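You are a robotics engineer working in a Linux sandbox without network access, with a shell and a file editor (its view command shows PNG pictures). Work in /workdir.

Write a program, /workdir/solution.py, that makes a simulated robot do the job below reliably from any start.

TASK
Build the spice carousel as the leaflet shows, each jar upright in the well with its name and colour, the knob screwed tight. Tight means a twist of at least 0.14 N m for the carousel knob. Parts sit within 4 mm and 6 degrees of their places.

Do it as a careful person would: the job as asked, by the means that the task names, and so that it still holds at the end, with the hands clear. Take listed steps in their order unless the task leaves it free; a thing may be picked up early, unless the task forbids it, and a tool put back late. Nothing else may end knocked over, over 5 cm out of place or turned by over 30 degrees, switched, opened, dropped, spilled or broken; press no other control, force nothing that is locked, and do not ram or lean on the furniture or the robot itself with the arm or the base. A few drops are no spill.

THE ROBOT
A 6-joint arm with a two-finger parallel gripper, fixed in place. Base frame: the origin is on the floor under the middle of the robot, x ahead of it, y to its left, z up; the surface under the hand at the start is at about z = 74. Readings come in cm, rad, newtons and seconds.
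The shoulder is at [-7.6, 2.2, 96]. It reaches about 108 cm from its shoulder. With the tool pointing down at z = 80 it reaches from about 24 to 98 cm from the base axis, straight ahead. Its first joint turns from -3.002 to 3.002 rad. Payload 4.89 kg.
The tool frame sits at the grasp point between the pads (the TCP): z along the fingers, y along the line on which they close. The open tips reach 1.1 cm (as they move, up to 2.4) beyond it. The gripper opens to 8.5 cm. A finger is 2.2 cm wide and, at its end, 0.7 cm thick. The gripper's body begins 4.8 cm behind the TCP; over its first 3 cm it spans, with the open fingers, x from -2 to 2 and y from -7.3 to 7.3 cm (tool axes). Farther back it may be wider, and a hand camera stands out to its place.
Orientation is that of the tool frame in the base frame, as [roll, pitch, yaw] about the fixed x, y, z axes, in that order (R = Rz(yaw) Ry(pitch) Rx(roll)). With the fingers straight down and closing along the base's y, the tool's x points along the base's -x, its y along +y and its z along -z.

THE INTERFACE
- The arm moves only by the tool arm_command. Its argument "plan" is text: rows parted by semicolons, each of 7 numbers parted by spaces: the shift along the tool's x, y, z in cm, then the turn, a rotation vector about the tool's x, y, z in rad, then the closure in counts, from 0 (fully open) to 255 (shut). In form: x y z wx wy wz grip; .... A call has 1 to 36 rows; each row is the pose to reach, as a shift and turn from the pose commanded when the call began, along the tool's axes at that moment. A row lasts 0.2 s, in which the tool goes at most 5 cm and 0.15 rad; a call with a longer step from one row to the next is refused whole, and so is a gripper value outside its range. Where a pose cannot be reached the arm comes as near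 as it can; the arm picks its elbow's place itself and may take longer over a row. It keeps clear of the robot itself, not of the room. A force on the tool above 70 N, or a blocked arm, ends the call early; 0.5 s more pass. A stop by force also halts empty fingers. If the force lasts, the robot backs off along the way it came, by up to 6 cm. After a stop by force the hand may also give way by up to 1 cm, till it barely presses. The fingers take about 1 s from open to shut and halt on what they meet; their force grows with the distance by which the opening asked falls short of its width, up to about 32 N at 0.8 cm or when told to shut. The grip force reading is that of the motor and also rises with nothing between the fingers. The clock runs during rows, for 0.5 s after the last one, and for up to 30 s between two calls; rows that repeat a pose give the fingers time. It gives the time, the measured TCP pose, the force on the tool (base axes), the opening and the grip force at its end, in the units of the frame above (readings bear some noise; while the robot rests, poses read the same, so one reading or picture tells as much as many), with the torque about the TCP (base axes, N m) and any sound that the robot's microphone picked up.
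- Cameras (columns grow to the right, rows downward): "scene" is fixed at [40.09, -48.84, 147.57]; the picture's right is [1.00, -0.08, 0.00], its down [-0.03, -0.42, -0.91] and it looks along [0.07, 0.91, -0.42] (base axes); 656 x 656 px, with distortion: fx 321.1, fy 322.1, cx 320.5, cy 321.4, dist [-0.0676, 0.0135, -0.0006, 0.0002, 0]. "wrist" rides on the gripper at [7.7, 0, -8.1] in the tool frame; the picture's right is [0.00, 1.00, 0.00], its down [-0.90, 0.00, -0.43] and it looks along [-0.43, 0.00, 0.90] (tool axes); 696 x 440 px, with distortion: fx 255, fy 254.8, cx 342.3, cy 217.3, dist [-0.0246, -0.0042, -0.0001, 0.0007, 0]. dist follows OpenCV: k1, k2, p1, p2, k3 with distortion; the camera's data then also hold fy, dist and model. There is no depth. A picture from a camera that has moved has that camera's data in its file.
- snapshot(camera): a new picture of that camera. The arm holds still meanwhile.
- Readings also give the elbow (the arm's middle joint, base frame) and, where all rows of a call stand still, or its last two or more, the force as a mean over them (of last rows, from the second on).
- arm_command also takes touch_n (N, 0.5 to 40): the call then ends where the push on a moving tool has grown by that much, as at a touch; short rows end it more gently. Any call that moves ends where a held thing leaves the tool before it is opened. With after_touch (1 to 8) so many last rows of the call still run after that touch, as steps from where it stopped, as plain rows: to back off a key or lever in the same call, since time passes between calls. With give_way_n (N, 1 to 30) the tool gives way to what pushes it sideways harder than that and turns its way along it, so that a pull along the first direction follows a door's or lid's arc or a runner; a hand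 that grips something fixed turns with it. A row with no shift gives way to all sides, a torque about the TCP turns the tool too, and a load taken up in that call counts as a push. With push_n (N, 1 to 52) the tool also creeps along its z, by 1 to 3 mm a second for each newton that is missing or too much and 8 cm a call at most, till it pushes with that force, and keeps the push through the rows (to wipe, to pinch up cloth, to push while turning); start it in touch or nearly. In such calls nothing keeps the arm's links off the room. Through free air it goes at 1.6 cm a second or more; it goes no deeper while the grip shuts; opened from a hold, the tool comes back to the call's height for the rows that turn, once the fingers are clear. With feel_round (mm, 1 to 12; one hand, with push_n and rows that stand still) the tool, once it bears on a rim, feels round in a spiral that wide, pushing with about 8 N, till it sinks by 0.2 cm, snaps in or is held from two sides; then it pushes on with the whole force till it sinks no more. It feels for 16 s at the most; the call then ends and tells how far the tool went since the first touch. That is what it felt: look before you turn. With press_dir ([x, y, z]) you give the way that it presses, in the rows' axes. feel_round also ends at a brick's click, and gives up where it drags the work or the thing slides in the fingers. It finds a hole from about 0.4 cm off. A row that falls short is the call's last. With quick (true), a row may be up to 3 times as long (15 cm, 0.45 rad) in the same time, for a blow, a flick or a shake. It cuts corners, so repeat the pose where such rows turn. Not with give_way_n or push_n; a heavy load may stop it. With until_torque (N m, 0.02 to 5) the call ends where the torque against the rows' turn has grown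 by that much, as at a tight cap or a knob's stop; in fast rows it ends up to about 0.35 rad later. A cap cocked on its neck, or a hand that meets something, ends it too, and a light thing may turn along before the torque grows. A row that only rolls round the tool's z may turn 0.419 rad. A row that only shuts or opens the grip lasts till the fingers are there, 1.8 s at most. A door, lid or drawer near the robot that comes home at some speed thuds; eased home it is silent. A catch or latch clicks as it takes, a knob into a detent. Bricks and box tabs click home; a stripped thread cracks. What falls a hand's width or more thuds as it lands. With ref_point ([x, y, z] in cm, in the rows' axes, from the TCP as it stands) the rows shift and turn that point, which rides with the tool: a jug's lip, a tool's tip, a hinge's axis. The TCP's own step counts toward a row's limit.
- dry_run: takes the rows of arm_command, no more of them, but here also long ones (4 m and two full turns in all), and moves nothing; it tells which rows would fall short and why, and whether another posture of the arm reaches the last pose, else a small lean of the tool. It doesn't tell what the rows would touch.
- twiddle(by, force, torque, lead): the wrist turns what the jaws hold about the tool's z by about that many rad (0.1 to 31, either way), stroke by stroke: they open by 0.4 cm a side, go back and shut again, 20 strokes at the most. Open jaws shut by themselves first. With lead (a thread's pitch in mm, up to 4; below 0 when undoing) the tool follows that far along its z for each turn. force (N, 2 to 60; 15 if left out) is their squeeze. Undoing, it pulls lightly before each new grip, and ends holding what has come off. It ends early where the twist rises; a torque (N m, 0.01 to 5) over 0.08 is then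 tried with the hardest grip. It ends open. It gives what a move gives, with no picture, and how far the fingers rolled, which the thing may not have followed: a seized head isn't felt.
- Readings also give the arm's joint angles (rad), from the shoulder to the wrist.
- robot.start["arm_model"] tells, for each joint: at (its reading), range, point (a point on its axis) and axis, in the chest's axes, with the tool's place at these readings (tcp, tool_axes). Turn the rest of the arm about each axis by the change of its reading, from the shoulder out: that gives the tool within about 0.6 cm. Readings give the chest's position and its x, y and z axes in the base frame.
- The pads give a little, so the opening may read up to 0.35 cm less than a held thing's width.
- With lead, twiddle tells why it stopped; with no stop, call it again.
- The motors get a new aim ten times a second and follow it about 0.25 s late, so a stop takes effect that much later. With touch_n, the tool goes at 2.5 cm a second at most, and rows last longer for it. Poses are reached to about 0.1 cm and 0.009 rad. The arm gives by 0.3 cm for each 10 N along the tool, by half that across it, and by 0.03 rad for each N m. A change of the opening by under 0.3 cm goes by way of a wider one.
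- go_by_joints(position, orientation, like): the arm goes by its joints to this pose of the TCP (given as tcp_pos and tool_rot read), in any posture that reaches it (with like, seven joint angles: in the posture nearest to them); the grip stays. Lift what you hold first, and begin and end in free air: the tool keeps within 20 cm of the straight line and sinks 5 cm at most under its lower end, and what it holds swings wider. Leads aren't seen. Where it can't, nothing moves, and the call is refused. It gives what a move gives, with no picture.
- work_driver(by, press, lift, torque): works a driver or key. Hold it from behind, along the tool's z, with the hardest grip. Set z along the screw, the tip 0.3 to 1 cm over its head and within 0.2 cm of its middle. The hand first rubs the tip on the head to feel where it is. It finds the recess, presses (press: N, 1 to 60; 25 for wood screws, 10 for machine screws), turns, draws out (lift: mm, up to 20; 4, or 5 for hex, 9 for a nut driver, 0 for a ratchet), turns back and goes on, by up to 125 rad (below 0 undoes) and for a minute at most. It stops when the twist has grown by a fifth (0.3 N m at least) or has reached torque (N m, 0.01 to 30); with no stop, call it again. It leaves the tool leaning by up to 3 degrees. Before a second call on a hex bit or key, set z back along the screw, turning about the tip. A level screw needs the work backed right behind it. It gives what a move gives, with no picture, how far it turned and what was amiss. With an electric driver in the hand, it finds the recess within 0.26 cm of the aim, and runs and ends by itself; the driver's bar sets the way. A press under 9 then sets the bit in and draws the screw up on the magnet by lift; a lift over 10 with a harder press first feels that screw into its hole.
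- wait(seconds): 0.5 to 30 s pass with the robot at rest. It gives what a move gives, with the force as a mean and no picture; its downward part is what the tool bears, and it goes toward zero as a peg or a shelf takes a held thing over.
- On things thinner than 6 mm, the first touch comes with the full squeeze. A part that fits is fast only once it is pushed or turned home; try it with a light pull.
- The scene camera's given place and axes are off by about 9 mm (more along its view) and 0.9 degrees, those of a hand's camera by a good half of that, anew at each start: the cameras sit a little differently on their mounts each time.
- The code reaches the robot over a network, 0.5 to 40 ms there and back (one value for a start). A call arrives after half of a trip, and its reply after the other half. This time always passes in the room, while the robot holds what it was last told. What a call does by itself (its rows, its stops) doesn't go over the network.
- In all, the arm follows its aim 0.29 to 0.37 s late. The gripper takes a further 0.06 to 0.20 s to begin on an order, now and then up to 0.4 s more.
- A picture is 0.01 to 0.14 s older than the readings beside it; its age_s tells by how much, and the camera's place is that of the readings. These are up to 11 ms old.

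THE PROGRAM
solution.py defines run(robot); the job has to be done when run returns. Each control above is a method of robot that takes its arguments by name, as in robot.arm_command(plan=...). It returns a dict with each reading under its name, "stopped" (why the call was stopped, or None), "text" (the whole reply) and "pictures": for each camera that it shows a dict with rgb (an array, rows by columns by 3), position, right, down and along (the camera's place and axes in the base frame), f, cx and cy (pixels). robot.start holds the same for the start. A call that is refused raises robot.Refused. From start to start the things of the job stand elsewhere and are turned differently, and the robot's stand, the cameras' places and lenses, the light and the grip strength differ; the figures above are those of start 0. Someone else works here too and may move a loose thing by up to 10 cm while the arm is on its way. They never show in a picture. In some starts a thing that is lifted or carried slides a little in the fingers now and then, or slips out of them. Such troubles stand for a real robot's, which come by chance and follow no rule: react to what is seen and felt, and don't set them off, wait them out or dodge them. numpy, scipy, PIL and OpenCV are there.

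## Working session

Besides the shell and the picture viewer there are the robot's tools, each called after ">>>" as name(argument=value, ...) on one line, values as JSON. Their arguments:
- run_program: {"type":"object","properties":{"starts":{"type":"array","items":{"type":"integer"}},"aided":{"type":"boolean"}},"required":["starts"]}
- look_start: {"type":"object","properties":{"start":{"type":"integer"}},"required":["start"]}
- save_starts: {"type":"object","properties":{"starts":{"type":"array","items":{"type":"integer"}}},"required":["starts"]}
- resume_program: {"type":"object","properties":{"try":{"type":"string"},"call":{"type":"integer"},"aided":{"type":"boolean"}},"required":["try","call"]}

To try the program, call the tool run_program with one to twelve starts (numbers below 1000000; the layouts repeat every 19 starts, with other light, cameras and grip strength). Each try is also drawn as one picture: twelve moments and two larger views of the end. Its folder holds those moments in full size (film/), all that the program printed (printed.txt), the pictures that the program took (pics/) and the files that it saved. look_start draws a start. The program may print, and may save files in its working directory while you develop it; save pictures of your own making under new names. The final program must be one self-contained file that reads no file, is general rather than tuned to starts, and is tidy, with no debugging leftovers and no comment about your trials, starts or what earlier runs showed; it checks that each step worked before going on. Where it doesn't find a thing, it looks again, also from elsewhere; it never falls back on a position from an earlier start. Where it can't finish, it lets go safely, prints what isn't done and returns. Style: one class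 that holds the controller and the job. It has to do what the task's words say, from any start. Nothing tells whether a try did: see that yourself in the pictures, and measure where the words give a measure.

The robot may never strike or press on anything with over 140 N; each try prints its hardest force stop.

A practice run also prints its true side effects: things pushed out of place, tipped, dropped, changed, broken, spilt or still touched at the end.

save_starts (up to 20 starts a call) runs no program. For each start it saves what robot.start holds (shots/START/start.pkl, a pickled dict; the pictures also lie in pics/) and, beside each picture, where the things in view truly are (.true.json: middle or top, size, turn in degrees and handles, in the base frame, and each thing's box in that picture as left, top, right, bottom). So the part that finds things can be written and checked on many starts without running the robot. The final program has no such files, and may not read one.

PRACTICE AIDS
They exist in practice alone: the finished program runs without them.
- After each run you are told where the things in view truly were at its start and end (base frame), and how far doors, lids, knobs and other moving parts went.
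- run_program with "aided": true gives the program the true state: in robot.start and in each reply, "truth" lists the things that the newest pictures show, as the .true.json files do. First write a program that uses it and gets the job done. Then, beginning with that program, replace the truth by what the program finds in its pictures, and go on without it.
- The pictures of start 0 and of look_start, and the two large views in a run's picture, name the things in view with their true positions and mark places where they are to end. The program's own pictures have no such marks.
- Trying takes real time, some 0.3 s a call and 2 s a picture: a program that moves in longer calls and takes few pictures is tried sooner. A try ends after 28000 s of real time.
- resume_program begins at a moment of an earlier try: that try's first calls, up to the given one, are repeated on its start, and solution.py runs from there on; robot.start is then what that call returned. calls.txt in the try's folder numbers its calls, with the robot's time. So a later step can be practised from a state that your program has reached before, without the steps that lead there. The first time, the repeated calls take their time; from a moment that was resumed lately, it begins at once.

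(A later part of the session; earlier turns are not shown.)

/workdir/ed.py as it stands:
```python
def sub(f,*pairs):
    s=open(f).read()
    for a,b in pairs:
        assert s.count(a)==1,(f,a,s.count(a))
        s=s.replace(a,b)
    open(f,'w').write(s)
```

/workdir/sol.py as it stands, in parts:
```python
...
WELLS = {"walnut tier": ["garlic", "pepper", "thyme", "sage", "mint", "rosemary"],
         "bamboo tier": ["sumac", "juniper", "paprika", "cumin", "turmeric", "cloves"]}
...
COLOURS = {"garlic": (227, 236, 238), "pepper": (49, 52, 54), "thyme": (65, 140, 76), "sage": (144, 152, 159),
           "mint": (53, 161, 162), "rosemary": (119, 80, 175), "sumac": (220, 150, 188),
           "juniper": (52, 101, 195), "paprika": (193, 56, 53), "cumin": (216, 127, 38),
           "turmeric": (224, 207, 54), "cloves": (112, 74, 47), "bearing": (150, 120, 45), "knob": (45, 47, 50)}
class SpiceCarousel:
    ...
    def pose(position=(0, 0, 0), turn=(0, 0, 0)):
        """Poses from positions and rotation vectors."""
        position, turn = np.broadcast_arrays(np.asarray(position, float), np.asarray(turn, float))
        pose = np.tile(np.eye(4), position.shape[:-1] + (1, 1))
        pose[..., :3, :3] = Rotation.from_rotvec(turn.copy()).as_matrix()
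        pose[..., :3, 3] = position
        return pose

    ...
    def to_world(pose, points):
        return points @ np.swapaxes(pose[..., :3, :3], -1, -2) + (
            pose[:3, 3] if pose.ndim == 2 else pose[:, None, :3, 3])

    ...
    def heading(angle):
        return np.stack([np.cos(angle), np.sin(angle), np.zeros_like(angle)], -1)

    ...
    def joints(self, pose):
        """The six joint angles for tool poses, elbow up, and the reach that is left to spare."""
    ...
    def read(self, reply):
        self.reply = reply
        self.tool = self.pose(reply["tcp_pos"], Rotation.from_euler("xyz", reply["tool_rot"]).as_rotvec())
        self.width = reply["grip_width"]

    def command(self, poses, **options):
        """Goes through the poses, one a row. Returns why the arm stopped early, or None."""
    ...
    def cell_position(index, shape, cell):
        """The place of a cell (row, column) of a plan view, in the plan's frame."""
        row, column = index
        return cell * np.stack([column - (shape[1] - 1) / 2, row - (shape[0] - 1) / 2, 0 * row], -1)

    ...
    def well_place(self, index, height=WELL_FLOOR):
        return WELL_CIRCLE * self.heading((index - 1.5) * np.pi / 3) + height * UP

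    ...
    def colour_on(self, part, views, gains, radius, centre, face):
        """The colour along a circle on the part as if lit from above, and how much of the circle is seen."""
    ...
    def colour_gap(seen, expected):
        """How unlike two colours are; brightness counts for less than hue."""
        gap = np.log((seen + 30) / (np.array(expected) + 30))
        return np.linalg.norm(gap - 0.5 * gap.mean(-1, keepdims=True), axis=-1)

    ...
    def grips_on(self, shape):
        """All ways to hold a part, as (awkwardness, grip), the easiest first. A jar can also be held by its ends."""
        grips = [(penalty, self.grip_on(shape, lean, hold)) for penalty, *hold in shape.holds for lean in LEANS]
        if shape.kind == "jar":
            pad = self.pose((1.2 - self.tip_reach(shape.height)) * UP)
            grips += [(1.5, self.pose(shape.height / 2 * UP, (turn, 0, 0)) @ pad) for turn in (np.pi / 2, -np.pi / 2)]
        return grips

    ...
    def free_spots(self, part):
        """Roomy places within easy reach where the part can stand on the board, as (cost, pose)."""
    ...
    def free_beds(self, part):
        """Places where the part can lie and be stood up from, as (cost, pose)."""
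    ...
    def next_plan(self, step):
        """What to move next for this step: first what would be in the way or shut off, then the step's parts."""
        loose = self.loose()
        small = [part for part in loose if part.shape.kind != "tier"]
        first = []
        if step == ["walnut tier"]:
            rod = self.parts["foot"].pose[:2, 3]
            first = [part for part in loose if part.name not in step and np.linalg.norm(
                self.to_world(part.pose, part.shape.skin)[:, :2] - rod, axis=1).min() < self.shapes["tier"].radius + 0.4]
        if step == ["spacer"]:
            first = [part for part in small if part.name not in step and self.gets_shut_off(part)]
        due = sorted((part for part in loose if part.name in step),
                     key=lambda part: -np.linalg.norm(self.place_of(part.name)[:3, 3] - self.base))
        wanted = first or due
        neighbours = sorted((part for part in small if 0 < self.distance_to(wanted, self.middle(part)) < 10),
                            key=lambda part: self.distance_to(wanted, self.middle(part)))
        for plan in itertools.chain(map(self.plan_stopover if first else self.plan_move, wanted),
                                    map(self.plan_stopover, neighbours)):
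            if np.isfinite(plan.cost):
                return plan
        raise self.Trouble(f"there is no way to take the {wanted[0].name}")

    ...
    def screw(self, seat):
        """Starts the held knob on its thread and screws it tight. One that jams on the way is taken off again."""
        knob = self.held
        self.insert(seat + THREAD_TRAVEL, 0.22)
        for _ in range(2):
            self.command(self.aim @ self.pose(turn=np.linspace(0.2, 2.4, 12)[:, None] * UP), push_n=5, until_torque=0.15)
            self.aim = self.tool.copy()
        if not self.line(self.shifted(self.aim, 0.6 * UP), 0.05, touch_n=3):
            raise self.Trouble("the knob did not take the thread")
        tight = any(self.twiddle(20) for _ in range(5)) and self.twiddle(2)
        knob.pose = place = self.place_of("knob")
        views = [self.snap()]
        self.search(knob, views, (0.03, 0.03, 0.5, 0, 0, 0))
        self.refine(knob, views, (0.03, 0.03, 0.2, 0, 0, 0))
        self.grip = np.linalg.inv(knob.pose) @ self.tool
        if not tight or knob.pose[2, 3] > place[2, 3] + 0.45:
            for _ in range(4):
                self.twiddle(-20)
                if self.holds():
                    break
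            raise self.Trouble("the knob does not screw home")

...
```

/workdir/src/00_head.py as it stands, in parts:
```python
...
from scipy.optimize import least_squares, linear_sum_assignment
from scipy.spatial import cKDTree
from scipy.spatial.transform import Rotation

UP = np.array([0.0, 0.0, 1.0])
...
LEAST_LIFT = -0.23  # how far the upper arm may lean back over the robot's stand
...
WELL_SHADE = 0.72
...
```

```bash
cd /workdir && cat src/30_camera.py src/40_match.py
```

```text
    # ------------------------------------------------------------------ pictures

    def snap(self):
        return self.view_of(self.robot.snapshot(camera="wrist")["pictures"]["wrist"])

    def camera_pose(self, picture):
        axes = Rotation.from_matrix(np.c_[picture["right"], picture["down"], picture["along"]])
        return self.pose(picture["position"], axes.as_rotvec())

    def view_of(self, picture):
        """A picture with its camera, its edges and the mask of what the hand leaves free."""
        given = self.camera_pose(picture)
        self.tool = given @ np.linalg.inv(self.camera_seat)
        lens = np.array([[picture["f"], 0, picture["cx"]],
                         [0, picture.get("fy", picture["f"]), picture["cy"]], [0, 0, 1]])
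        rgb = np.ascontiguousarray(picture["rgb"], np.uint8)
        tone = np.log(cv2.GaussianBlur(rgb.astype(np.float32), (0, 0), 0.6) + 30)
        view = Record(rgb=rgb, given=given, pose=given @ self.mount, lens=lens,
                      dist=np.asarray(picture.get("dist", np.zeros(5)), float),
                      tone=(FIXED_POINT * tone).astype(np.int16),
                      edges={0: (FIXED_POINT * self.edge_field(tone)).astype(np.int16)},
                      tool=self.tool, width=self.width)
        self.mask_hand(view)
        return view

    def blot(self, view, mask, points, value):
        cv2.fillConvexPoly(mask, cv2.convexHull(self.project(view, points).round().astype(np.int32)), value)

    def mask_hand(self, view):
        covered = np.zeros(view.rgb.shape[:2], np.uint8)
        for corners in self.box_corners(self.hand_boxes(view.width)[:len(FINGER_BOXES) + 2]):
            self.blot(view, covered, self.to_world(view.tool, corners), 1)
        grow = 41 if np.allclose(self.mount, np.eye(4)) else 7
        covered = cv2.dilate(covered, np.ones((grow, grow), np.uint8))
        view.free = np.pad(1 - covered[3:-3, 3:-3], 3)

    @staticmethod
    def edge_field(tone, faint=0.02):
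        """Per pixel, cosine and sine of twice the edge's direction, fading out for faint edges."""
        dx = cv2.Sobel(tone, cv2.CV_32F, 1, 0, scale=0.125)
        dy = cv2.Sobel(tone, cv2.CV_32F, 0, 1, scale=0.125)
        xx, yy, xy = (np.einsum("ijk,ijk->ij", a, b) for a, b in ((dx, dx), (dy, dy), (dx, dy)))
        return np.dstack([xx - yy, 2 * xy]) / (xx + yy + 3 * faint ** 2)[..., None]

    def project(self, view, points):
        local = self.to_local(view.pose, points).astype(np.float32)
        depth = np.maximum(local[..., 2], 0.1)
        x, y = local[..., 0] / depth, local[..., 1] / depth
        k1, k2, p1, p2, k3 = view.dist.tolist()
        (fx, _, cx), (_, fy, cy) = view.lens[:2].tolist()
        r2 = np.minimum(x * x + y * y, 4.0)
        scale = 1 + r2 * (k1 + r2 * (k2 + r2 * k3)) + 2 * (p1 * y + p2 * x)
        return np.stack([fx * (x * scale + p2 * r2) + cx, fy * (y * scale + p1 * r2) + cy], -1)

    @staticmethod
    def sample(image, pixels, method=cv2.INTER_LINEAR):
        grid = pixels.astype(np.float32).reshape(pixels.shape[0], -1, 2)
        values = cv2.remap(image, grid, None, method).reshape(pixels.shape[:-1] + image.shape[2:])
        return values.astype(np.float32) / (FIXED_POINT if image.dtype == np.int16 else 1)

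    def plan_view(self, view, frame, half, cell):
        """Where the cells of a level grid round the frame's origin lie in a picture."""
        columns, rows = (2 * np.round(np.asarray(half) / cell / 4).astype(int) + 1).tolist()
        x, y = np.meshgrid(np.arange(columns + 2) - (columns + 1) / 2, np.arange(rows + 2) - (rows + 1) / 2)
        coarse = self.project(view, self.to_world(frame, 4 * cell * np.dstack([x, y, 0 * x])))
        return np.ascontiguousarray(cv2.resize(coarse, None, fx=4, fy=4)[4:-4, 4:-4])

    def steepness(self, view, frame, shape, cell):
        """For each cell of a plan view, 1 if the camera is right above it, and less the more it looks aslant."""
        eye = self.to_local(frame, view.pose[:3, 3])
        y, x = (cell * (np.arange(count) - count / 2) for count in shape)
        return (1 / (1 + ((x - eye[0]) ** 2 + (y[:, None] - eye[1]) ** 2) / eye[2] ** 2)).astype(np.float32)

    @staticmethod
    def cell_position(index, shape, cell):
        """The place of a cell (row, column) of a plan view, in the plan's frame."""
        row, column = index
        return cell * np.stack([column - (shape[1] - 1) / 2, row - (shape[0] - 1) / 2, 0 * row], -1)

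    def calibrate(self, views):
        """Finds how the camera really sits on the hand: rays to the same feature have to meet."""
        sift = cv2.SIFT_create(nfeatures=900, contrastThreshold=0.015, enable_precise_upscale=True)
        rays, marks = [], []
        for view in views:
            mask = cv2.erode(view.free, np.ones((9, 9), np.uint8))
            keys, mark = sift.detectAndCompute(cv2.cvtColor(view.rgb, cv2.COLOR_RGB2GRAY), mask)
            if len(keys) > 1:
                flat = cv2.undistortPointsIter(np.array([[key.pt] for key in keys]), view.lens, view.dist,
                                               None, None, (cv2.TERM_CRITERIA_COUNT, 30, 0))[:, 0]
            rays.append(self.unit(np.c_[flat, np.ones(len(flat))]) if len(keys) > 1 else None)
            marks.append(mark)
        pairs = [(i, j, rays[i][best.queryIdx], rays[j][best.trainIdx])
                 for i, j in itertools.combinations(range(len(views)), 2)
                 if rays[i] is not None and rays[j] is not None
                 for best, second in cv2.BFMatcher().knnMatch(marks[i], marks[j], k=2)
                 if best.distance < 0.7 * second.distance]
        if len(pairs) < 200:
            raise self.Trouble("too few features to calibrate the camera")
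        first, second, ray_a, ray_b = map(np.array, zip(*pairs))
        given = np.array([view.given for view in views])

        def misses(mount):
            cameras = given @ self.pose(mount[:3], mount[3:])
            a = np.einsum("nij,nj->ni", cameras[first, :3, :3], ray_a)
            b = np.einsum("nij,nj->ni", cameras[second, :3, :3], ray_b)
            baseline = cameras[second, :3, 3] - cameras[first, :3, 3]
            normal_a, normal_b = np.cross(baseline, a), np.cross(baseline, b)
            spread = np.sqrt(np.sum(normal_a ** 2 + normal_b ** 2, 1) + 1e-9)
            return views[0].lens[0, 0] * np.sum(normal_a * b, 1) / spread

        mount = np.zeros(6)
        for scale in (3.0, 1.0, 0.3):
            mount = least_squares(misses, mount, loss="cauchy", f_scale=scale, x_scale=[1] * 3 + [0.02] * 3).x
        self.set_mount(self.pose(mount[:3], mount[3:]), views)

    def set_mount(self, mount, views):
        self.mount = mount
        for view in views:
            view.pose = view.given @ self.mount
            self.mask_hand(view)

    # ------------------------------------------------------------------ matching outlines

    def make_shape(self, kind):
        """Adds to a part's measures the sample points of its outline and of its surface."""
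        shape = Record(kind=kind, **vars(SHAPES[kind]))
        shape.height = shape.solids[-1][2]
        shape.radius = max(solid[0] for solid in shape.solids)
        shape.size = np.hypot(shape.radius, shape.height / 2)
        circles = [(r, h * UP, face, True) for r, h, face in shape.rims]
        circles += [(r, h * UP, face, False) for r, h, face in shape.holes]
        if kind == "tier":
            circles += [(WELL_RADIUS, self.well_place(k, TIER_THICKNESS), 1, False) for k in range(6)]
        rows = [(centre + r * out, out, face, flank) for r, centre, face, flank in circles
                for out in self.heading(np.linspace(0, 2 * np.pi, int(22 * r ** 0.6), endpoint=False))]
        shape.points, shape.outward, shape.face, shape.flank = map(np.array, zip(*rows))
        rounded = shape.face == 2
        shape.outward[rounded], shape.face[rounded] = self.unit(0.4 * UP - shape.outward[rounded]), 0
        shape.flanks = np.array([(r, h, sign) for r, low, high in shape.sides for sign in (-1, 1)
                                 for h in np.linspace(low, high, int((high - low) / 0.6) + 2)])
        skin = []
        for r, low, high in shape.solids:
            loops = [(r, h) for h in np.linspace(low, high, int((high - low) / 0.6) + 2)]
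            loops += [(inner, h) for inner in np.arange(r - 0.8, 0, -0.8) for h in (low, high)]
            skin += [a * self.heading(np.arange(0, 2 * np.pi, (0.4 if a == r else 0.9) / a)) + h * UP for a, h in loops]
        shape.skin = np.vstack(skin)
        return shape

    def well_place(self, index, height=WELL_FLOOR):
        return WELL_CIRCLE * self.heading((index - 1.5) * np.pi / 3) + height * UP

    def middle(self, part):
        return self.to_world(part.pose, part.shape.height / 2 * UP)

    def outline(self, shape, poses, view):
        """For each pose, the outline's points, their pixels, their normals there, and which are in sight."""
        eye = np.einsum("nij,ni->nj", poses[:, :3, :3], view.pose[:3, 3] - poses[:, :3, 3])
        ray = self.unit(eye[:, None] - shape.points)
        seen = (ray[..., 2] * shape.face > 0.15) | (shape.flank & (np.sum(ray * shape.outward, -1) > 0.05))
        radius, height, sign = shape.flanks.T
        away = np.hypot(eye[:, :1], eye[:, 1:2])
        outward = self.heading(np.arctan2(eye[:, 1:2], eye[:, :1]) + sign * np.arccos(radius / np.maximum(away, radius)))
        spread = (len(poses),) + shape.points.shape
        points = np.hstack([np.broadcast_to(shape.points, spread), radius[:, None] * outward + height[:, None] * UP])
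        tangents = np.vstack([np.cross(UP, shape.outward), np.tile(UP, (len(radius), 1))])
        broadside = np.maximum(away - radius, 0) / np.hypot(away, eye[:, 2:] - height)
        ahead = self.project(view, self.to_world(poses, points + 0.05 * tangents))
        points = self.to_world(poses, points)
        pixels = self.project(view, points)
        normals = self.unit(ahead - pixels)[..., ::-1] * np.float32((1, -1))
        return points, pixels, normals, np.hstack([seen, broadside]) * self.sample(view.free, pixels)

    def hidden(self, points, view, parts):
        """Which of the points lie behind one of the parts."""
        blocked = np.zeros(len(points), bool)
        for part in parts:
            eye = self.to_local(part.pose, view.pose[:3, 3])
            start = self.to_local(part.pose, points)
            ray = eye - start + 1e-9
            for radius, low, high in part.shape.solids:
                ends = (np.array([[low + 0.12], [high - 0.25]]) - start[:, 2]) / ray[:, 2]
                first, last = np.maximum(ends.min(0), 0), np.minimum(ends.max(0), 1)
                nearest = np.clip(-np.sum(start[:, :2] * ray[:, :2], 1) / np.sum(ray[:, :2] ** 2, 1), first, last)
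                distance = np.linalg.norm(start[:, :2] + nearest[:, None] * ray[:, :2], axis=1)
                blocked |= (first < last) & (distance < radius - 0.12)
        return blocked

    def in_front_of(self, part, view):
        """The part itself and the others that may hide some of it."""
        eye = view.pose[:3, 3]
        sight = self.unit(self.middle(part) - eye)
        return [part] + [other for other in self.others(part) if
                         np.linalg.norm(np.cross(self.middle(other) - eye, sight)) < part.shape.size + other.shape.size]

    def visible_outline(self, part, view):
        points, pixels, normals, weight = (a[0] for a in self.outline(part.shape, part.pose[None], view))
        if part is self.held and part.shape.kind == "jar":  # the well's edge would show through the glass
            weight = weight * (self.to_local(part.pose, points)[:, 2] > 1)
        if weight.any():
            weight = weight * ~self.hidden(points, view, self.in_front_of(part, view))
        return points, pixels, normals, weight

    def edge_response(self, view, pixels, normals, blur=0):
        """About 1 where an edge runs along the outline, 0 where none does, -1 where one crosses it."""
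        if blur not in view.edges:
            view.edges[blur] = cv2.GaussianBlur(view.edges[0], (0, 0), blur)
        field = self.sample(view.edges[blur], pixels)
        x, y = normals[..., 0], normals[..., 1]
        return field[..., 0] * (x * x - y * y) + field[..., 1] * 2 * x * y

    def pixels_per_cm(self, view, point):
        return view.lens[0, 0] / max(self.to_local(view.pose, point)[2], 5.0)

    def agreement(self, part, views):
        """How well the part's outline lies on edges (0 to 1), and how much of it is in sight, in outlines."""
        total, amount = 0.0, 0.0
        for view in views:
            _, pixels, normals, weight = self.visible_outline(part, view)
            slack = 0.06 * self.pixels_per_cm(view, self.middle(part)) * np.array([-1, 0, 1])[:, None, None]
            total += np.mean(weight * self.edge_response(view, pixels + slack * normals, normals).max(0))
            amount += weight.mean()
        return total / (amount + 0.01), amount

    def varied(self, part, changes, axes):
        """The part's pose after shifts and turns about its middle, given along these axes."""
        pivot = self.middle(part)
        return self.pose(pivot + changes[:, :3] @ axes.T, changes[:, 3:] @ axes.T) @ self.shifted(part.pose, -pivot)

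    def search(self, part, views, spread, axes=np.eye(3), tries=160):
        """Coarse fit: tries poses at random, ever closer round the best ones."""
        mean, spread = np.zeros(6), np.array(spread, float)
        for _ in range(5):
            changes = mean + spread * self.random.standard_normal((tries, 6)) * (np.arange(tries) > 0)[:, None]
            poses = self.varied(part, changes, axes)
            total, amount = 0.0, 10.0
            for view in views:
                blur = 0.3 * spread[:3].max() * self.pixels_per_cm(view, self.middle(part))
                _, pixels, normals, weight = self.outline(part.shape, poses, view)
                response = self.edge_response(view, pixels, normals, 1.5 if blur > 1 else 0)
                total, amount = total + np.sum(weight * response, 1), amount + weight.sum(1)
            best = changes[np.argsort(-total / amount)[:8]]
            mean, spread = best[0], 0.3 * spread + 0.35 * best.std(0)
        part.pose = self.varied(part, mean[None], axes)[0]

    def refine(self, part, views, spread, axes=np.eye(3)):
        """Fine fit: draws the outline onto the nearest edges. spread tells how freely the pose may change."""
        for reach in (0.3, 0.2, 0.12, 0.1):
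            nudges = self.varied(part, NUDGE * np.diag(spread), axes) @ np.linalg.inv(part.pose)
            change = self.best_change([self.edge_offsets(part, view, reach, nudges) for view in views])
            part.pose = self.varied(part, (change * spread)[None], axes)[0]

    def refine_mount(self, views):
        """Fits the camera's seat on the hand together with the places of all parts."""
        parts = list(self.parts.values())
        spread, mount_spread = np.array([0.3, 0.3, 0.3, 0, 0, 0.01]), np.array([0.3, 0.3, 0.3, 0.01, 0.01, 0.01])
        camera_nudges = self.pose(*np.hsplit(-NUDGE * np.diag(mount_spread), 2))
        for reach in (0.3, 0.2, 0.12, 0.1):
            terms = []
            for (index, part), view in itertools.product(enumerate(parts), views):
                nudges = np.vstack([self.varied(part, NUDGE * np.diag(spread), np.eye(3)) @ np.linalg.inv(part.pose),
                                    view.pose @ camera_nudges @ np.linalg.inv(view.pose)])
                slopes, *rest = self.edge_offsets(part, view, reach, nudges)
                wide = np.zeros((len(slopes), len(parts) + 1, 6))
                wide[:, [index, -1]] = slopes.reshape(-1, 2, 6)
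                terms.append((wide.reshape(-1, 6 * len(parts) + 6), *rest))
            *changes, mount_change = self.best_change(terms).reshape(-1, 6)
            for part, change in zip(parts, changes):
                part.pose = self.varied(part, (change * spread)[None], np.eye(3))[0]
            self.set_mount(self.mount @ self.pose(*np.hsplit(mount_change * mount_spread, 2)), views)

    def edge_offsets(self, part, view, reach, nudges):
        """For the outline's points in sight: how each nudge moves them, how far off the edge is, weight, scale."""
        points, pixels, normals, weight = self.visible_outline(part, view)
        window = max(reach * self.pixels_per_cm(view, self.middle(part)), 1.3)
        offset, strength = self.nearest_edge(view, pixels, normals, window)
        slopes = np.sum((self.project(view, self.to_world(nudges, points)) - pixels) * normals, -1).T / NUDGE
        used = weight * strength > 0.01
        return slopes[used], offset[used], (weight * strength)[used], np.full(used.sum(), 0.4 * window)

    @staticmethod
    def best_change(terms):
        """Solves for the change that explains the offsets, heeding stray ones little."""
        slopes, offsets, weights, scales = map(np.concatenate, zip(*terms))
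        change = np.zeros(slopes.shape[1])
        for ease in (3, 2, 1.5, 1, 1, 1):
            trust = weights / (1 + ((offsets - slopes @ change) / (ease * scales)) ** 2) ** 2 / scales ** 2
            change = np.linalg.solve(slopes.T * trust @ slopes + np.eye(len(change)), slopes.T * trust @ offsets)
        return change

    def nearest_edge(self, view, pixels, normals, window):
        """Along each normal, the offset in pixels of the most likely edge, and how far it is to be trusted."""
        steps = 0.5 * np.arange(-int(4 * window) - 2, int(4 * window) + 3)
        probes = pixels[:, None] + steps[:, None] * normals[:, None]
        profile = self.sample(view.tone, probes, cv2.INTER_CUBIC)
        slope = np.linalg.norm(profile[:, 2:] - profile[:, :-2], axis=-1)
        left, centre, right = slope[:, :-2], slope[:, 1:-1], slope[:, 2:]
        steps, probes = steps[2:-2], probes[:, 2:-2]
        strength = np.maximum(self.edge_response(view, probes, normals[:, None]), 0) * self.sample(view.free, probes)
        strength *= (centre >= left) & (centre > right)
        best = np.arange(len(pixels)), np.argmax(strength * centre ** 0.5 * np.exp(-0.5 * (steps / window) ** 2), 1)
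        fraction = (right - left)[best] / np.maximum((2 * centre - left - right)[best], 1e-6)
        return steps[best[1]] + 0.25 * np.clip(fraction, -1, 1), strength[best]

    def best_views(self, point, views, count=8):
        seeing = [view for view in views if self.sample(view.free, self.project(view, point[None]))[0] > 0.5]
        return sorted(seeing, key=lambda view: np.linalg.norm(view.pose[:3, 3] - point))[:count]
```

```bash
cd /workdir && cat src/45_find.py src/50_board.py src/55_clear.py
```

```text
    # ------------------------------------------------------------------ colours

    def local_gain(self, part, view):
        """Factors that make up for the light and glare at a small part, judged by the board behind it."""
        eye, middle = view.pose[:3, 3], self.middle(part)
        behind = eye + (middle - eye) * (eye[2] - self.board[2, 3]) / max(eye[2] - middle[2], 1.0)
        points = behind + np.mgrid[-8:9, -8:9, :1].reshape(3, -1).T
        pixels = self.project(view, points)
        bare = self.on_board(points) & (self.sample(view.free, pixels) > 0.5)
        bare &= ~self.hidden(points, view, [part] + self.others(part))
        if part.shape.kind == "tier" or bare.sum() < 30:
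            return self.gain
        return self.gain ** 0.3 * (BOARD_COLOUR / (np.median(self.sample(view.rgb, pixels)[bare], 0) + 1)) ** 0.7

    def colour_on(self, part, views, gains, radius, centre, face):
        """The colour along a circle on the part as if lit from above, and how much of the circle is seen."""
        ring = self.heading(np.arange(0, 2 * np.pi, 0.3))
        points = self.to_world(part.pose, radius * ring + centre)
        normals = (ring * (face == 0) + face * UP) @ part.pose[:3, :3].T
        samples = []
        for view, gain in zip(views, gains):
            pixels = self.project(view, points)
            seen = np.sum(self.unit(view.pose[:3, 3] - points) * normals, 1) * self.sample(view.free, pixels) > 0.3
            seen &= ~self.hidden(points, view, self.in_front_of(part, view))
            samples += list((gain * self.sample(view.rgb, pixels) / (0.68 + 0.32 * normals[:, 2:]))[seen])
        return np.median(samples or [np.zeros(3)], 0), min(len(samples) / len(ring), 1)

    @staticmethod
    def colour_gap(seen, expected):
        """How unlike two colours are; brightness counts for less than hue."""
        gap = np.log((seen + 30) / (np.array(expected) + 30))
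        return np.linalg.norm(gap - 0.5 * gap.mean(-1, keepdims=True), axis=-1)

    def name_by_colour(self, part, views):
        """Notes how far the part's colours are off for each name. Gives it the best name, and returns that gap."""
        names = [name for name, kind in KINDS.items() if kind == part.shape.kind]
        gains = [self.local_gain(part, view) for view in views]
        if part.shape.kind == "tier":
            seen = np.array([self.colour_on(part, views[:4], gains, 1.3, self.well_place(k, 1.35), 1)[0] for k in range(6)])
            gaps = np.array([[self.colour_gap(np.roll(seen, -k, 0) / WELL_SHADE, [COLOURS[jar] for jar in WELLS[name]]).mean()
                              for name in names] for k in range(6)])
            part.pose = part.pose @ self.pose(turn=gaps.min(1).argmin() * np.pi / 3 * UP)
            gaps = gaps.min(0)
        elif part.shape.paint:
            seen, amount = map(np.array, zip(*(self.colour_on(part, views, gains, r, h * UP, face)
                                               for r, h, face in part.shape.paint)))
            weights = amount * [1.0 if face else 0.35 for _, _, face in part.shape.paint] + 1e-3
            gaps = [np.average(self.colour_gap(seen, COLOURS[name]), weights=weights) for name in names]
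        else:
            gaps = [0.0]
        part.name, part.colour_gaps = names[np.argmin(gaps)], dict(zip(names, gaps))
        return min(gaps)

    # ------------------------------------------------------------------ finding parts

    def edge_plan(self, views, height):
        """The edges that the pictures agree on at this height over the board, seen from above."""
        frame = self.shifted(self.board, height * UP)
        total, amount = 0.0, 0.3
        for view in views:
            pixels = self.plan_view(view, frame, SEARCH_HALF, PLAN_CELL)
            steepness = self.steepness(view, frame, pixels.shape[:2], PLAN_CELL)
            weight = (self.sample(view.free, pixels) * steepness ** 3)[..., None]
            total = total + weight * self.edge_field(self.sample(view.tone, pixels))
            amount = amount + weight
        return total / amount

    def guesses(self, plan_at, shape, tilt, ground):
        """Poses in which a part that rests this high over the board and is tilted so may be, best first."""
        yaws = np.arange(0, 60, 3) if shape.kind == "tier" else np.arange(0, 360, 10 / max(np.sin(tilt), 0.01))
        poses = self.pose(turn=np.radians(yaws)[:, None] * UP) @ self.pose(turn=(0, tilt, 0))
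        poses = poses @ self.pose(-shape.height / 2 * UP)
        poses = self.shifted(poses, (ground - self.to_world(poses[0], shape.skin)[:, 2].min()) * UP)
        half = int(max(shape.radius, 4.5) / PLAN_CELL) + 3
        above = Record(pose=self.pose((0, 0, 1000), (np.pi, 0, 0)), dist=np.zeros(5),
                       lens=np.array([[1000 / PLAN_CELL, 0, half], [0, -1000 / PLAN_CELL, half]]),
                       free=np.ones((2 * half + 1,) * 2, np.float32))
        fits = []
        for pose, points, pixels, normals, weight in zip(poses, *self.outline(shape, poses, above)):
            if tilt == 0:
                weight = weight * (abs(points[:, 2] - points[0, 2]) < 0.5)
            plan = plan_at(0.35 * round(np.average(points[:, 2], weights=weight) / 0.35))
            x, y = normals.T
            sideways = abs(normals @ pose[:2, 1]) > 0.8
            halves = np.zeros((2,) + plan.shape[:2], np.float32)
            for fit, share in zip(halves, (weight * sideways, weight * ~sideways)):
                for channel, value in enumerate((x * x - y * y, 2 * x * y)):
                    kernel = np.zeros_like(above.free)
                    np.add.at(kernel, tuple(pixels.round().astype(int).T[::-1]), value * share / share.sum())
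                    fit += cv2.filter2D(plan[..., channel], -1, cv2.GaussianBlur(kernel, (0, 0), 0.9))
            fits.append(np.sqrt(np.maximum(halves, 0).prod(0)))
        which, fit = np.argmax(fits, 0), np.max(fits, 0)
        peaks = np.argwhere((fit == maximum_filter(fit, int(1.5 / PLAN_CELL))) & (fit > 0.03))
        return [self.board @ self.shifted(poses[which[tuple(peak)]], self.cell_position(peak, fit.shape, PLAN_CELL))
                for peak in peaks[np.argsort(-fit[tuple(peaks.T)])[:400]]]

    def distance_to(self, parts, points):
        """From each point to the nearest of the parts; below zero inside one."""
        least = np.full(points.shape[:-1], 99.0)
        for part in parts:
            local = self.to_local(part.pose, points)
            away = np.hypot(local[..., 0], local[..., 1])
            for radius, low, high in part.shape.solids:
                beside, over = away - radius, abs(local[..., 2] - (low + high) / 2) - (high - low) / 2
                outside = np.hypot(np.maximum(beside, 0), np.maximum(over, 0))
                least = np.minimum(least, outside + np.minimum(np.maximum(beside, over), 0))
        return least

    def has_room(self, part):
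        """Whether no other part is where this one is taken to be. All but jars may sit on the foot's rod."""
        others = [other for other in self.others(part) if other.name != "foot" or part.shape.kind == "jar"]
        return self.distance_to(others, self.middle(part)) > 0.5 * min(part.shape.radius, part.shape.height / 2)

    def likeness(self, part, views):
        """How sure it is, by outline and colour, that the part is what and where it is taken to be."""
        agreement, amount = self.agreement(part, views)
        skin = self.to_world(part.pose, part.shape.skin)
        sunk = max(np.max(TABLE_Z + BOARD_THICKNESS * self.on_board(skin) - skin[:, 2]) - 0.3, 0)
        return agreement * min(amount / 0.5, 1) - 0.6 * max(self.name_by_colour(part, views) - 0.2, 0) - 0.3 * sunk

    def candidates(self, plan_at, views, shape, tilt, ground, names):
        """The best guesses for one way of resting, fitted to the pictures and rated."""
        parts = (Record(shape=shape, pose=pose) for pose in self.guesses(plan_at, shape, tilt, ground))
        count = len(names) + (30 if tilt and shape.paint else 3)
        for part in itertools.islice(filter(self.has_room, parts), count):
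            near = self.best_views(self.middle(part), views, 6 if tilt else 9)
            if len(near) < 2 or self.name_by_colour(part, near) > 0.6:
                continue
            if tilt == 0:
                self.refine(part, near, (0.3, 0.3, 0.3, 0, 0, 0.05 * (shape.kind == "tier")))
                off_ground = abs(part.pose[2, 3] - self.board[2, 3] - ground)
                yield self.likeness(part, near) - 0.6 * max(off_ground - 0.3, 0), part
            elif min(part.colour_gaps[name] for name in names) < part.colour_gaps[part.name] + 0.08:
                for part in [Record(shape=shape, pose=pose) for pose in (part.pose, self.upended(part)) * 2]:
                    self.search(part, near, (0.3, 0.3, 0.5, 0.15, 0.15, 0.1))
                    self.refine(part, near, (0.3, 0.3, 0.3, 0.1, 0.1, 0.1))
                    yield self.likeness(part, near), part

    def leaning_tiers(self, plan_at, views, tilt, ground):
        """Candidates for a tier that has one side up on something: level guesses, tipped all ways and fitted."""
        shape = self.shapes["tier"]
        parts = (Record(shape=shape, pose=pose)
                 for pose in self.guesses(plan_at, shape, 0, ground + shape.radius * np.sin(tilt)))
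        for level in itertools.islice(filter(self.has_room, parts), 4):
            near = self.best_views(self.middle(level), views, 5)
            for axis in self.heading(np.arange(8) * np.pi / 4) if len(near) > 1 else ():
                part = Record(shape=shape, pose=level.pose @ self.pose(turn=tilt * axis))
                self.search(part, near, (0.7, 0.7, 0.5, 0.1, 0.1, 0.1))
                self.search(part, near, (0.3, 0.3, 0.3, 0.05, 0.05, 0.05))
                self.refine(part, near, (0.3, 0.3, 0.3, 0.05, 0.05, 0.05))
                yield self.likeness(part, near), part

    def upended(self, part):
        return part.pose @ self.pose(part.shape.height * UP, (np.pi, 0, 0))

    def admit(self, part, peers, lenience):
        """Adds a part to the known ones, if it and its newly found peers can each get a name that suits its colour."""
        if part.shape.holes and part.pose[2, 2] < 0:
            part.pose = self.upended(part)
        group = peers + [part]
        names = [peer.name for peer in peers] + [name for name in self.missing() if name in part.colour_gaps]
        excess = np.array([[one.colour_gaps[name] - min(one.colour_gaps.values()) for name in names] for one in group])
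        rows, columns = linear_sum_assignment(excess)
        if len(rows) == len(group) and excess[rows, columns].max() < 0.12 + lenience:
            peers.append(part)
            for one, column in zip(group, columns):
                one.name = names[column]
                self.parts[one.name] = one

    def find(self, views, lenience=0.0):
        """Adds to the known parts the missing ones that the pictures show, standing or not."""
        plan_at = functools.lru_cache(None)(functools.partial(self.edge_plan, views))
        rated, found = ({kind: [] for kind in SHAPES} for _ in range(2))
        for (stances, enough), (kind, shape) in itertools.product(STANCES if views else [], self.shapes.items()):
            names = [name for name in self.missing() if KINDS[name] == kind]
            for tilt, ground in stances:
                if names and (tilt == 0 or kind not in ("foot", "tier")):
                    rated[kind] += self.candidates(plan_at, views, shape, np.radians(tilt), ground, names)
                elif names and kind == "tier" and tilt <= 30:
                    rated[kind] += self.leaning_tiers(plan_at, views, np.radians(tilt), ground)
            for likeness, part in sorted(rated[kind], key=lambda entry: -entry[0]):
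                known = self.parts.get(part.name) is part
                if names and likeness + lenience > enough and not known and self.has_room(part):
                    self.admit(part, found[kind], lenience)

    def missing(self):
        return [name for name in KINDS if name not in self.parts]

    # ------------------------------------------------------------------ the board and its surroundings

    def match_board(self, views, frame, half, cell, yaws):
        """The best place for the board's outline, wood inside and grey outside, and how well it fits."""
        total, count = 0.0, 0.0
        for view in views:
            pixels = self.plan_view(view, frame, half, cell)
            free = self.sample(view.free, pixels)
            total = total + free * self.sample(view.tone[..., 0] - view.tone[..., 2], pixels)
            count = count + free
        warmth = np.where(count > 0.5, total / np.maximum(count, 0.5), np.nan).astype(np.float32)
        size = warmth.shape[::-1]
        reach = np.round(BOARD_HALF / cell).astype(int).tolist()
        best = (-np.inf, frame)
        for yaw in yaws:
            turn = cv2.getRotationMatrix2D(((size[0] - 1) / 2, (size[1] - 1) / 2), np.degrees(yaw), 1)
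            turned = cv2.warpAffine(warmth, turn, size, borderValue=np.nan)
            sides = []
            for axis, distance, window in ((1, reach[0], (1, 2 * reach[1] + 1)), (0, reach[1], (2 * reach[0] + 1, 1))):
                drop = np.nan_to_num(np.roll(turned, 2, axis) - np.roll(turned, -2, axis))
                drop = cv2.GaussianBlur(cv2.blur(np.tanh(drop / 0.25), window), (0, 0), 1)
                sides += [np.roll(drop, -distance, axis), -np.roll(drop, distance, axis)]
            fit = (np.mean(sides, 0) + np.min(sides, 0)) / 2
            index = np.unravel_index(np.argmax(fit), fit.shape)
            if fit[index] > best[0]:
                best = fit[index], frame @ self.pose(turn=yaw * UP) @ self.pose(self.cell_position(index, fit.shape, cell))
        return best

    def find_board(self):
        """Looks round from high up. The board's y axis is made to point away from the robot."""
        bearings = np.linspace(-1.2, 1.2, 7) * (-1 if self.tool[1, 3] > 0 else 1)
        views = []
        for distance, twist in ((56, 1.3), (62, -1.3), (45, 0.0)):
            for bearing in bearings:
                place = (self.base + distance * self.heading(bearing)) * (1, 1, 0) + (TABLE_Z + 52) * UP
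                self.travel(self.raised(self.pointing_down(place, bearing + twist, -0.1), 0))
                views.append(self.snap())
            level = self.pose((self.base[0] + 30, 0, TABLE_Z + BOARD_THICKNESS))
            fit, board = self.match_board(views, level, (120, 120), 0.5, np.radians(np.arange(0, 180, 1.5)))
            if fit > 0.3:
                faces_robot = self.to_local(board, self.base)[1] < 0
                self.board = board if faces_robot else board @ self.pose(turn=np.pi * UP)
                return
        raise self.Trouble("the board with the parts is not in sight")

    def viewpoint(self, target, distance, yaw, slant=0.0):
        """A clear pose from which the camera sees the target, from as nearly above as the reach allows."""
        outward = self.unit((target - self.base) * (1, 1, 0))
        for lean, more, swing in itertools.product(np.arange(0, 1.0, 0.1), (0, 6, 12), (0, 0.5, -0.5, 1.5, -1.5)):
            sight = self.pose(target, lean * np.cross(outward, UP)) @ self.pointing_down((0, 0, 0), yaw + swing, slant)
            pose = sight @ self.pose((0, 0, -distance - more), (0, 0.12, 0)) @ self.pose(-self.camera_seat[:3, 3])
            if self.reachable(pose, 1.0) and self.clearance(pose[None])[0] > 2.5:
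                return pose
        return None

    def look(self, sights):
        """Pictures for a list of (target, distance, yaw, slant); those out of reach are left out."""
        views = []
        for sight in sights:
            pose = self.viewpoint(*sight)
            way = pose is not None and self.way_to(pose)
            if way:
                self.command(way)
                self.require(self.reply["stopped"])
                views.append(self.snap())
                if self.held:
                    self.blot(views[-1], views[-1].free, self.to_world(self.held_pose(), self.held.shape.skin), 0)
        return views

    def look_over_board(self, twist=0.0):
        """Pictures along three rows over the board and a margin round it, the hand turned anew for each."""
        sights = []
        for row, (y, turn) in enumerate(((-15, -1.4), (1, 0.1), (17, 1.5))):
            for x in np.linspace(-35, 35, 6) * (-1) ** row:
                target = self.to_world(self.board, np.array([x, y, 0]))
                sights.append((target, 38, self.bearing(target) + turn + twist, 0.0))
        return self.look(sights)

    def on_board(self, points):
        return (abs(self.to_local(self.board, points)[..., :2]) < BOARD_HALF - 0.6).all(-1)

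    def bearing(self, point):
        return np.arctan2(point[1] - self.base[1], point[0] - self.base[0])

    def measure_board(self, views):
        """Fits the board anew with the calibrated camera, and takes its colour as the measure for others."""
        _, self.board = self.match_board(views, self.board, BOARD_HALF + 6, 0.2, np.radians(np.arange(-3, 3, 0.2)))
        samples = []
        for view in views:
            pixels = self.plan_view(view, self.board, BOARD_HALF - 4, 1.0)
            samples.append(self.sample(view.rgb, pixels)[self.sample(view.free, pixels) > 0.9])
        self.gain = BOARD_COLOUR / np.median(np.vstack(samples), 0)

    def texture_match(self, views, height):
        """For each cell round the board, how well the pictures agree that there is a surface at this height."""
        frame = self.shifted(self.board, height * UP)
        total, squares, weights, square_weights = 0.0, 0.0, 0.0, 0.0
        for view in views:
            pixels = self.plan_view(view, frame, SEARCH_HALF, CLUTTER_CELL)
            weight = cv2.erode(self.sample(view.free, pixels), np.ones((3, 3)))
            weight *= self.steepness(view, frame, weight.shape, CLUTTER_CELL)
            detail = self.sample(view.tone, pixels)
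            detail -= cv2.GaussianBlur(detail, (0, 0), 1.5)
            detail *= (weight / np.sqrt(cv2.GaussianBlur(np.sum(detail ** 2, 2), (0, 0), 1.2) + 0.001))[..., None]
            total, squares = total + detail, squares + detail ** 2
            weights, square_weights = weights + weight, square_weights + weight ** 2
        return cv2.GaussianBlur(np.sum(total ** 2 - squares, 2) / (weights ** 2 - square_weights + 0.5), (0, 0), 1)

    def map_clutter(self, views):
        """A grid of distances to all that stands round the board and is no part of the kit."""
        heights = np.arange(-BOARD_THICKNESS, 25, 0.65)
        match = np.array([self.texture_match(views, height) for height in heights])
        relief = median_filter(np.where(match.max(0) > 0.42, heights[match.argmax(0)], -9), 5)
        cells = self.cell_position(np.indices(relief.shape), relief.shape, CLUTTER_CELL)
        relief[(abs(cells[..., :2]) < BOARD_HALF + 1.5).all(-1) | (cells[..., 1] < 1 - BOARD_HALF[1])] = -9
        surface = self.to_world(self.board, cells + relief[..., None] * UP)
        relief[(relief < -0.5) | (self.distance_to(self.parts.values(), surface) < 1.6)] = -9
        tall = grey_closing(np.where(relief > 7, 1.15 * relief, -9), 19)
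        patches = label(tall > 0)[0]
        specks = np.bincount(patches.ravel())[patches] < 300
        relief[specks] = tall[specks] = 5
        self.clutter = self.distance_grid(np.maximum(grey_closing(relief, 7), tall))

    @staticmethod
    def distance_grid(relief):
        """For each cell of a relief and each level over the table, the distance to it; below zero inside."""
        levels = CLUTTER_CELL * np.arange(100, dtype=np.float32) - BOARD_THICKNESS
        grid = np.full(relief.shape + levels.shape, 99, np.float32)
        for k, level in enumerate(levels[levels < relief.max()]):
            solid = level < relief
            beside = CLUTTER_CELL * distance_transform_edt(~solid).astype(np.float32)
            layers = grid[..., k:k + 30]
            np.minimum(layers, np.hypot(beside[..., None], levels[k:k + 30] - level), out=layers)
            grid[..., k] -= solid * np.minimum(CLUTTER_CELL * distance_transform_edt(solid), relief - level)
        return grid

    # ------------------------------------------------------------------ keeping clear

    @staticmethod
    def tip_reach(width):
        """How far the fingertips stand beyond the TCP at this opening."""
        return np.sqrt(5.72 ** 2 - (min(width, 8.5) / 2 - 0.55) ** 2) - 3.28

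    def hand_boxes(self, width):
        tip = self.tip_reach(width)
        return np.vstack([FINGER_BOXES + (0, 0, width / 2, width / 2, tip, tip), BODY_BOXES])

    @staticmethod
    def box_corners(boxes):
        corners = boxes[:, list(itertools.product((0, 1), (2, 3), (4, 5)))]
        return np.vstack([corners, corners * (1, -1, 1)])

    @staticmethod
    def box_skins(boxes, spacing):
        """Points all over the faces of the boxes and of their mirror images."""
        skins = []
        for box in boxes.reshape(-1, 3, 2):
            grid = np.stack(np.meshgrid(*(np.linspace(a, b, int((b - a) / spacing) + 2) for a, b in box)), -1)
            skins.append(grid[(grid[..., None] == box).any((-1, -2))])
        return np.unique(np.vstack(skins + [skin * (1, -1, 1) for skin in skins]).round(3), axis=0)

    def bulk(self, tools, width):
        """For each tool pose: the fingers, the hand and the arm, each as points and the radius round them."""
        width = round(width, 1)
        if width not in self.hand_skins:
            boxes = self.hand_boxes(width)
            self.hand_skins[width] = self.box_skins(boxes[:2], 0.7), self.box_skins(boxes[2:], 1.1)
        fingers, hand = self.hand_skins[width]
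        neck = np.arange(-11.5, -22, -1.5)[:, None] * UP
        segments = self.links(self.joints(tools)[0])[1]
        arm = np.linspace(segments[:, :, 0], segments[:, :, 1], 16, axis=1).reshape(len(tools), -1, 3)
        return [(self.to_world(tools, fingers), 0.0), (self.to_world(tools, hand), 0.25),
                (self.to_world(tools, neck), 4.3), (arm, 6.0)]

    def gaps(self, bulk, parts):
        """For each pose, the gaps between each piece of the bulk and the table, board, clutter and parts."""
        gaps = []
        for points, radius in bulk:
            local = self.to_local(self.board, points)
            beyond = np.dstack([abs(local[..., :2]) - BOARD_HALF, local[..., 2]])
            board = np.linalg.norm(np.maximum(beyond, 0), axis=-1) + np.minimum(beyond.max(-1), 0)
            size = np.array(self.clutter.shape)
            index = (local[..., [1, 0, 2]] + BOARD_THICKNESS * UP) / CLUTTER_CELL + size / 2 * (1, 1, 0)
            distances = [np.minimum(board, local[..., 2] + BOARD_THICKNESS),
                         self.clutter[tuple(np.moveaxis(np.clip(index.astype(int), 0, size - 1), -1, 0))]]
            low, high = points.min((0, 1)), points.max((0, 1))
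            for part in parts:
                middle = self.middle(part)
                if np.linalg.norm(middle - np.clip(middle, low, high)) < part.shape.size + 3:
                    distances.append(self.distance_to([part], points))
            gaps += [distance.min(1) - radius for distance in distances]
        return np.array(gaps).T

    def others(self, part):
        return [other for other in self.parts.values() if other is not part]

    def clearance(self, tools):
        """For each tool pose, the least gap round the arm, the hand and what it holds."""
        if self.board is None:
            return tools[:, 2, 3] - TABLE_Z - UNKNOWN_HEIGHT
        bulk = self.bulk(tools, max(self.opening, self.width))
        if self.held:
            bulk.append((self.to_world(tools @ np.linalg.inv(self.grip), self.held.shape.skin), 0.0))
        if self.clutter is None:
            return np.min([points[..., 2].min(1) - radius for points, radius in bulk], 0) - TABLE_Z - UNKNOWN_HEIGHT
        return self.gaps(bulk, self.others(self.held)).min(1)

    def way_to(self, goal):
        """The poses from free air to free air, rising on the way as far as it takes to keep clear, or None."""
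        at_ends = self.clearance(np.array([self.aim, goal])).min()
        for wanted in (min(at_ends, 2.5) - 0.25, min(at_ends, 0.9) - 0.4):
            for height in (0, *range(int(TABLE_Z) + 12, int(TABLE_Z) + 56, 4)):
                up, down = ([self.raised(end, level) for level in np.arange(height, end[2, 3], -7.0)]
                            for end in (self.aim, goal))
                poses = self.sweep([self.aim, *up[::-1], *down, goal], 2.5 if self.held else 4.2)
                if self.clearance(np.array(poses)).min() > wanted:
                    return poses
        return None

    def travel(self, goal):
        way = self.way_to(goal)
        self.require(self.command(way) if way else "there is no clear way for the arm")
```

```bash
cd /workdir && grep -nE '^.{121,}$' src/*.py | cut -c1-200; python -m pyflakes sol.py 2>&1 | head; python - <<'E'
import re
s=open('sol.py').read()
for n in set(re.findall(r'def (\w+)',s))|set(re.findall(r'\b[A-Z][A-Z_]{2,}\b',s)):
    if len(re.findall(r'\b'+n+r'\b',s))<2: print('unused',n)
E
```

```text
src/01_shapes.py:37:STEPS = [["bearing"], ["walnut tier"], WELLS["walnut tier"], ["spacer"], ["bamboo tier"], WELLS["bamboo tier"], ["knob"]]
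src/20_arm.py:54:        return inside.all(-1) & (left > spare) & (joints[..., 1] > LEAST_LIFT) & (joints[..., 2] < 2.65) & (joints[..., 4] > 0.45)
src/40_match.py:42:        outward = self.heading(np.arctan2(eye[:, 1:2], eye[:, :1]) + sign * np.arccos(radius / np.maximum(away, radius)))
src/45_find.py:40:            seen = np.array([self.colour_on(part, views[:4], gains, 1.3, self.well_place(k, 1.35), 1)[0] for k in range(6)])
src/45_find.py:41:            gaps = np.array([[self.colour_gap(np.roll(seen, -k, 0) / WELL_SHADE, [COLOURS[jar] for jar in WELLS[name]]).mean()
src/50_board.py:27:                best = fit[index], frame @ self.pose(turn=yaw * UP) @ self.pose(self.cell_position(index, fit.shape, cell))
src/60_plan.py:124:        grips = [(penalty, grip) for penalty, grip in self.grips_on(part.shape) if part.name != "knob" or grip[2, 2] < -0.999]
src/60_plan.py:156:                self.to_world(part.pose, part.shape.skin)[:, :2] - rod, axis=1).min() < self.shapes["tier"].radius + 0.4]
src/65_track.py:5:        """Surveys the table, once more with the hand turned otherwise if that fails, and looks closer at fallen parts."""
src/70_hand.py:170:            self.command(self.aim @ self.pose(turn=np.linspace(0.2, 2.4, 12)[:, None] * UP), push_n=5, until_torque=0.15)
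src/80_job.py:38:        goals = self.free_spots(part) + [(1.5, self.taken_from)] + (self.free_beds(part) if part.shape.height > 5 else [])
python3.13: No module named pyflakes
unused TCP
unused __init__
unused INTER_LINEAR
unused TERM_CRITERIA_COUNT
unused INTER_CUBIC
```

```bash
cd /workdir && python - <<'E'
from ed import sub
import inspect; print(inspect.getsource(sub))
E
```

```text
def sub(f,*pairs):
    s=open(f).read()
    for a,b in pairs:
        assert s.count(a)==1,(f,a,s.count(a))
        s=s.replace(a,b)
    open(f,'w').write(s)
```

```bash
cd /workdir && python - <<'E'
from ed import sub
sub('src/01_shapes.py',('''STEPS = [["bearing"], ["walnut tier"], WELLS["walnut tier"], ["spacer"], ["bamboo tier"], WELLS["bamboo tier"], ["knob"]]''',
'''STEPS = [["bearing"], ["walnut tier"], WELLS["walnut tier"],
         ["spacer"], ["bamboo tier"], WELLS["bamboo tier"], ["knob"]]'''))
sub('src/20_arm.py',('''        return inside.all(-1) & (left > spare) & (joints[..., 1] > LEAST_LIFT) & (joints[..., 2] < 2.65) & (joints[..., 4] > 0.45)''',
'''        unfolded = (joints[..., 1] > LEAST_LIFT) & (joints[..., 2] < 2.65) & (joints[..., 4] > 0.45)
        return inside.all(-1) & unfolded & (left > spare)'''))
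sub('src/40_match.py',('''        outward = self.heading(np.arctan2(eye[:, 1:2], eye[:, :1]) + sign * np.arccos(radius / np.maximum(away, radius)))''',
'''        grazing = sign * np.arccos(radius / np.maximum(away, radius))
        outward = self.heading(np.arctan2(eye[:, 1:2], eye[:, :1]) + grazing)'''))
sub('src/45_find.py',('''            seen = np.array([self.colour_on(part, views[:4], gains, 1.3, self.well_place(k, 1.35), 1)[0] for k in range(6)])
            gaps = np.array([[self.colour_gap(np.roll(seen, -k, 0) / WELL_SHADE, [COLOURS[jar] for jar in WELLS[name]]).mean()
''','''            wells = [self.well_place(k, 1.35) for k in range(6)]
            seen = np.array([self.colour_on(part, views[:4], gains, 1.3, well, 1)[0] for well in wells]) / WELL_SHADE
            gaps = np.array([[self.colour_gap(np.roll(seen, -k, 0), [COLOURS[jar] for jar in WELLS[name]]).mean()
'''))
sub('src/50_board.py',('''                best = fit[index], frame @ self.pose(turn=yaw * UP) @ self.pose(self.cell_position(index, fit.shape, cell))''',
'''                middle = self.cell_position(index, fit.shape, cell)
                best = fit[index], frame @ self.pose(turn=yaw * UP) @ self.pose(middle)'''))
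sub('src/60_plan.py',('''        grips = [(penalty, grip) for penalty, grip in self.grips_on(part.shape) if part.name != "knob" or grip[2, 2] < -0.999]''',
'''        grips = [(penalty, grip) for penalty, grip in self.grips_on(part.shape)
                 if part.name != "knob" or grip[2, 2] < -0.999]'''),
('''            rod = self.parts["foot"].pose[:2, 3]
            first = [part for part in loose if part.name not in step and np.linalg.norm(
                self.to_world(part.pose, part.shape.skin)[:, :2] - rod, axis=1).min() < self.shapes["tier"].radius + 0.4]''',
'''            rod, sweep = self.parts["foot"].pose[:2, 3], self.shapes["tier"].radius + 0.4
            first = [part for part in loose if part.name not in step
                     and np.linalg.norm(self.to_world(part.pose, part.shape.skin)[:, :2] - rod, axis=1).min() < sweep]'''))
sub('src/65_track.py',('''"""Surveys the table, once more with the hand turned otherwise if that fails, and looks closer at fallen parts."""''',
'''"""Surveys the table, again with the hand turned otherwise if that fails; looks closer at fallen parts."""'''))
sub('src/70_hand.py',('''        for _ in range(2):
            self.command(self.aim @ self.pose(turn=np.linspace(0.2, 2.4, 12)[:, None] * UP), push_n=5, until_torque=0.15)''',
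'''        stroke = self.pose(turn=np.linspace(0.2, 2.4, 12)[:, None] * UP)
        for _ in range(2):
            self.command(self.aim @ stroke, push_n=5, until_torque=0.15)'''))
sub('src/80_job.py',('''        goals = self.free_spots(part) + [(1.5, self.taken_from)] + (self.free_beds(part) if part.shape.height > 5 else [])''',
'''        goals = self.free_spots(part) + [(1.5, self.taken_from)]
        if part.shape.height > 5:
            goals += self.free_beds(part)'''))
sub('src/00_head.py',('from scipy.spatial import cKDTree\n',''))
E
./build.sh; grep -n "cKDTree" sol.py; python - <<'E'
import re,ast
s=open('/workdir/sol.py').read()
t=ast.parse(s)
for n in t.body:
    if isinstance(n,(ast.Import,ast.ImportFrom)):
        for a in n.names:
            k=a.asname or a.name
            print(k,len(re.findall(r'\b'+k+r'\b',s)),end='; ')
# unused locals / args
for f in ast.walk(t):
    if isinstance(f,ast.FunctionDef):
        st={x.id for x in ast.walk(f) if isinstance(x,ast.Name) and isinstance(x.ctx,ast.Store)}|{a.arg for a in f.args.args}
        ld={x.id for x in ast.walk(f) if isinstance(x,ast.Name) and isinstance(x.ctx,ast.Load)}
        u=st-ld-{'_'}
        if u: print('\n',f.name,u)
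E
python -c "import sol"; df -h /workdir | tail -1; free -m
```

```text
contextlib 2; functools 5; itertools 10; Record 19; cv2 31; np 430; distance_transform_edt 3; grey_closing 3; label 2; maximum_filter 2; median_filter 2; least_squares 2; linear_sum_assignment 2; Rotation 5; /dev/vda        252G  5.4G   76G   7% /
               total        used        free      shared  buff/cache   available
Mem:            3984         391        3368          13         461        3593
Swap:              0           0           0
```

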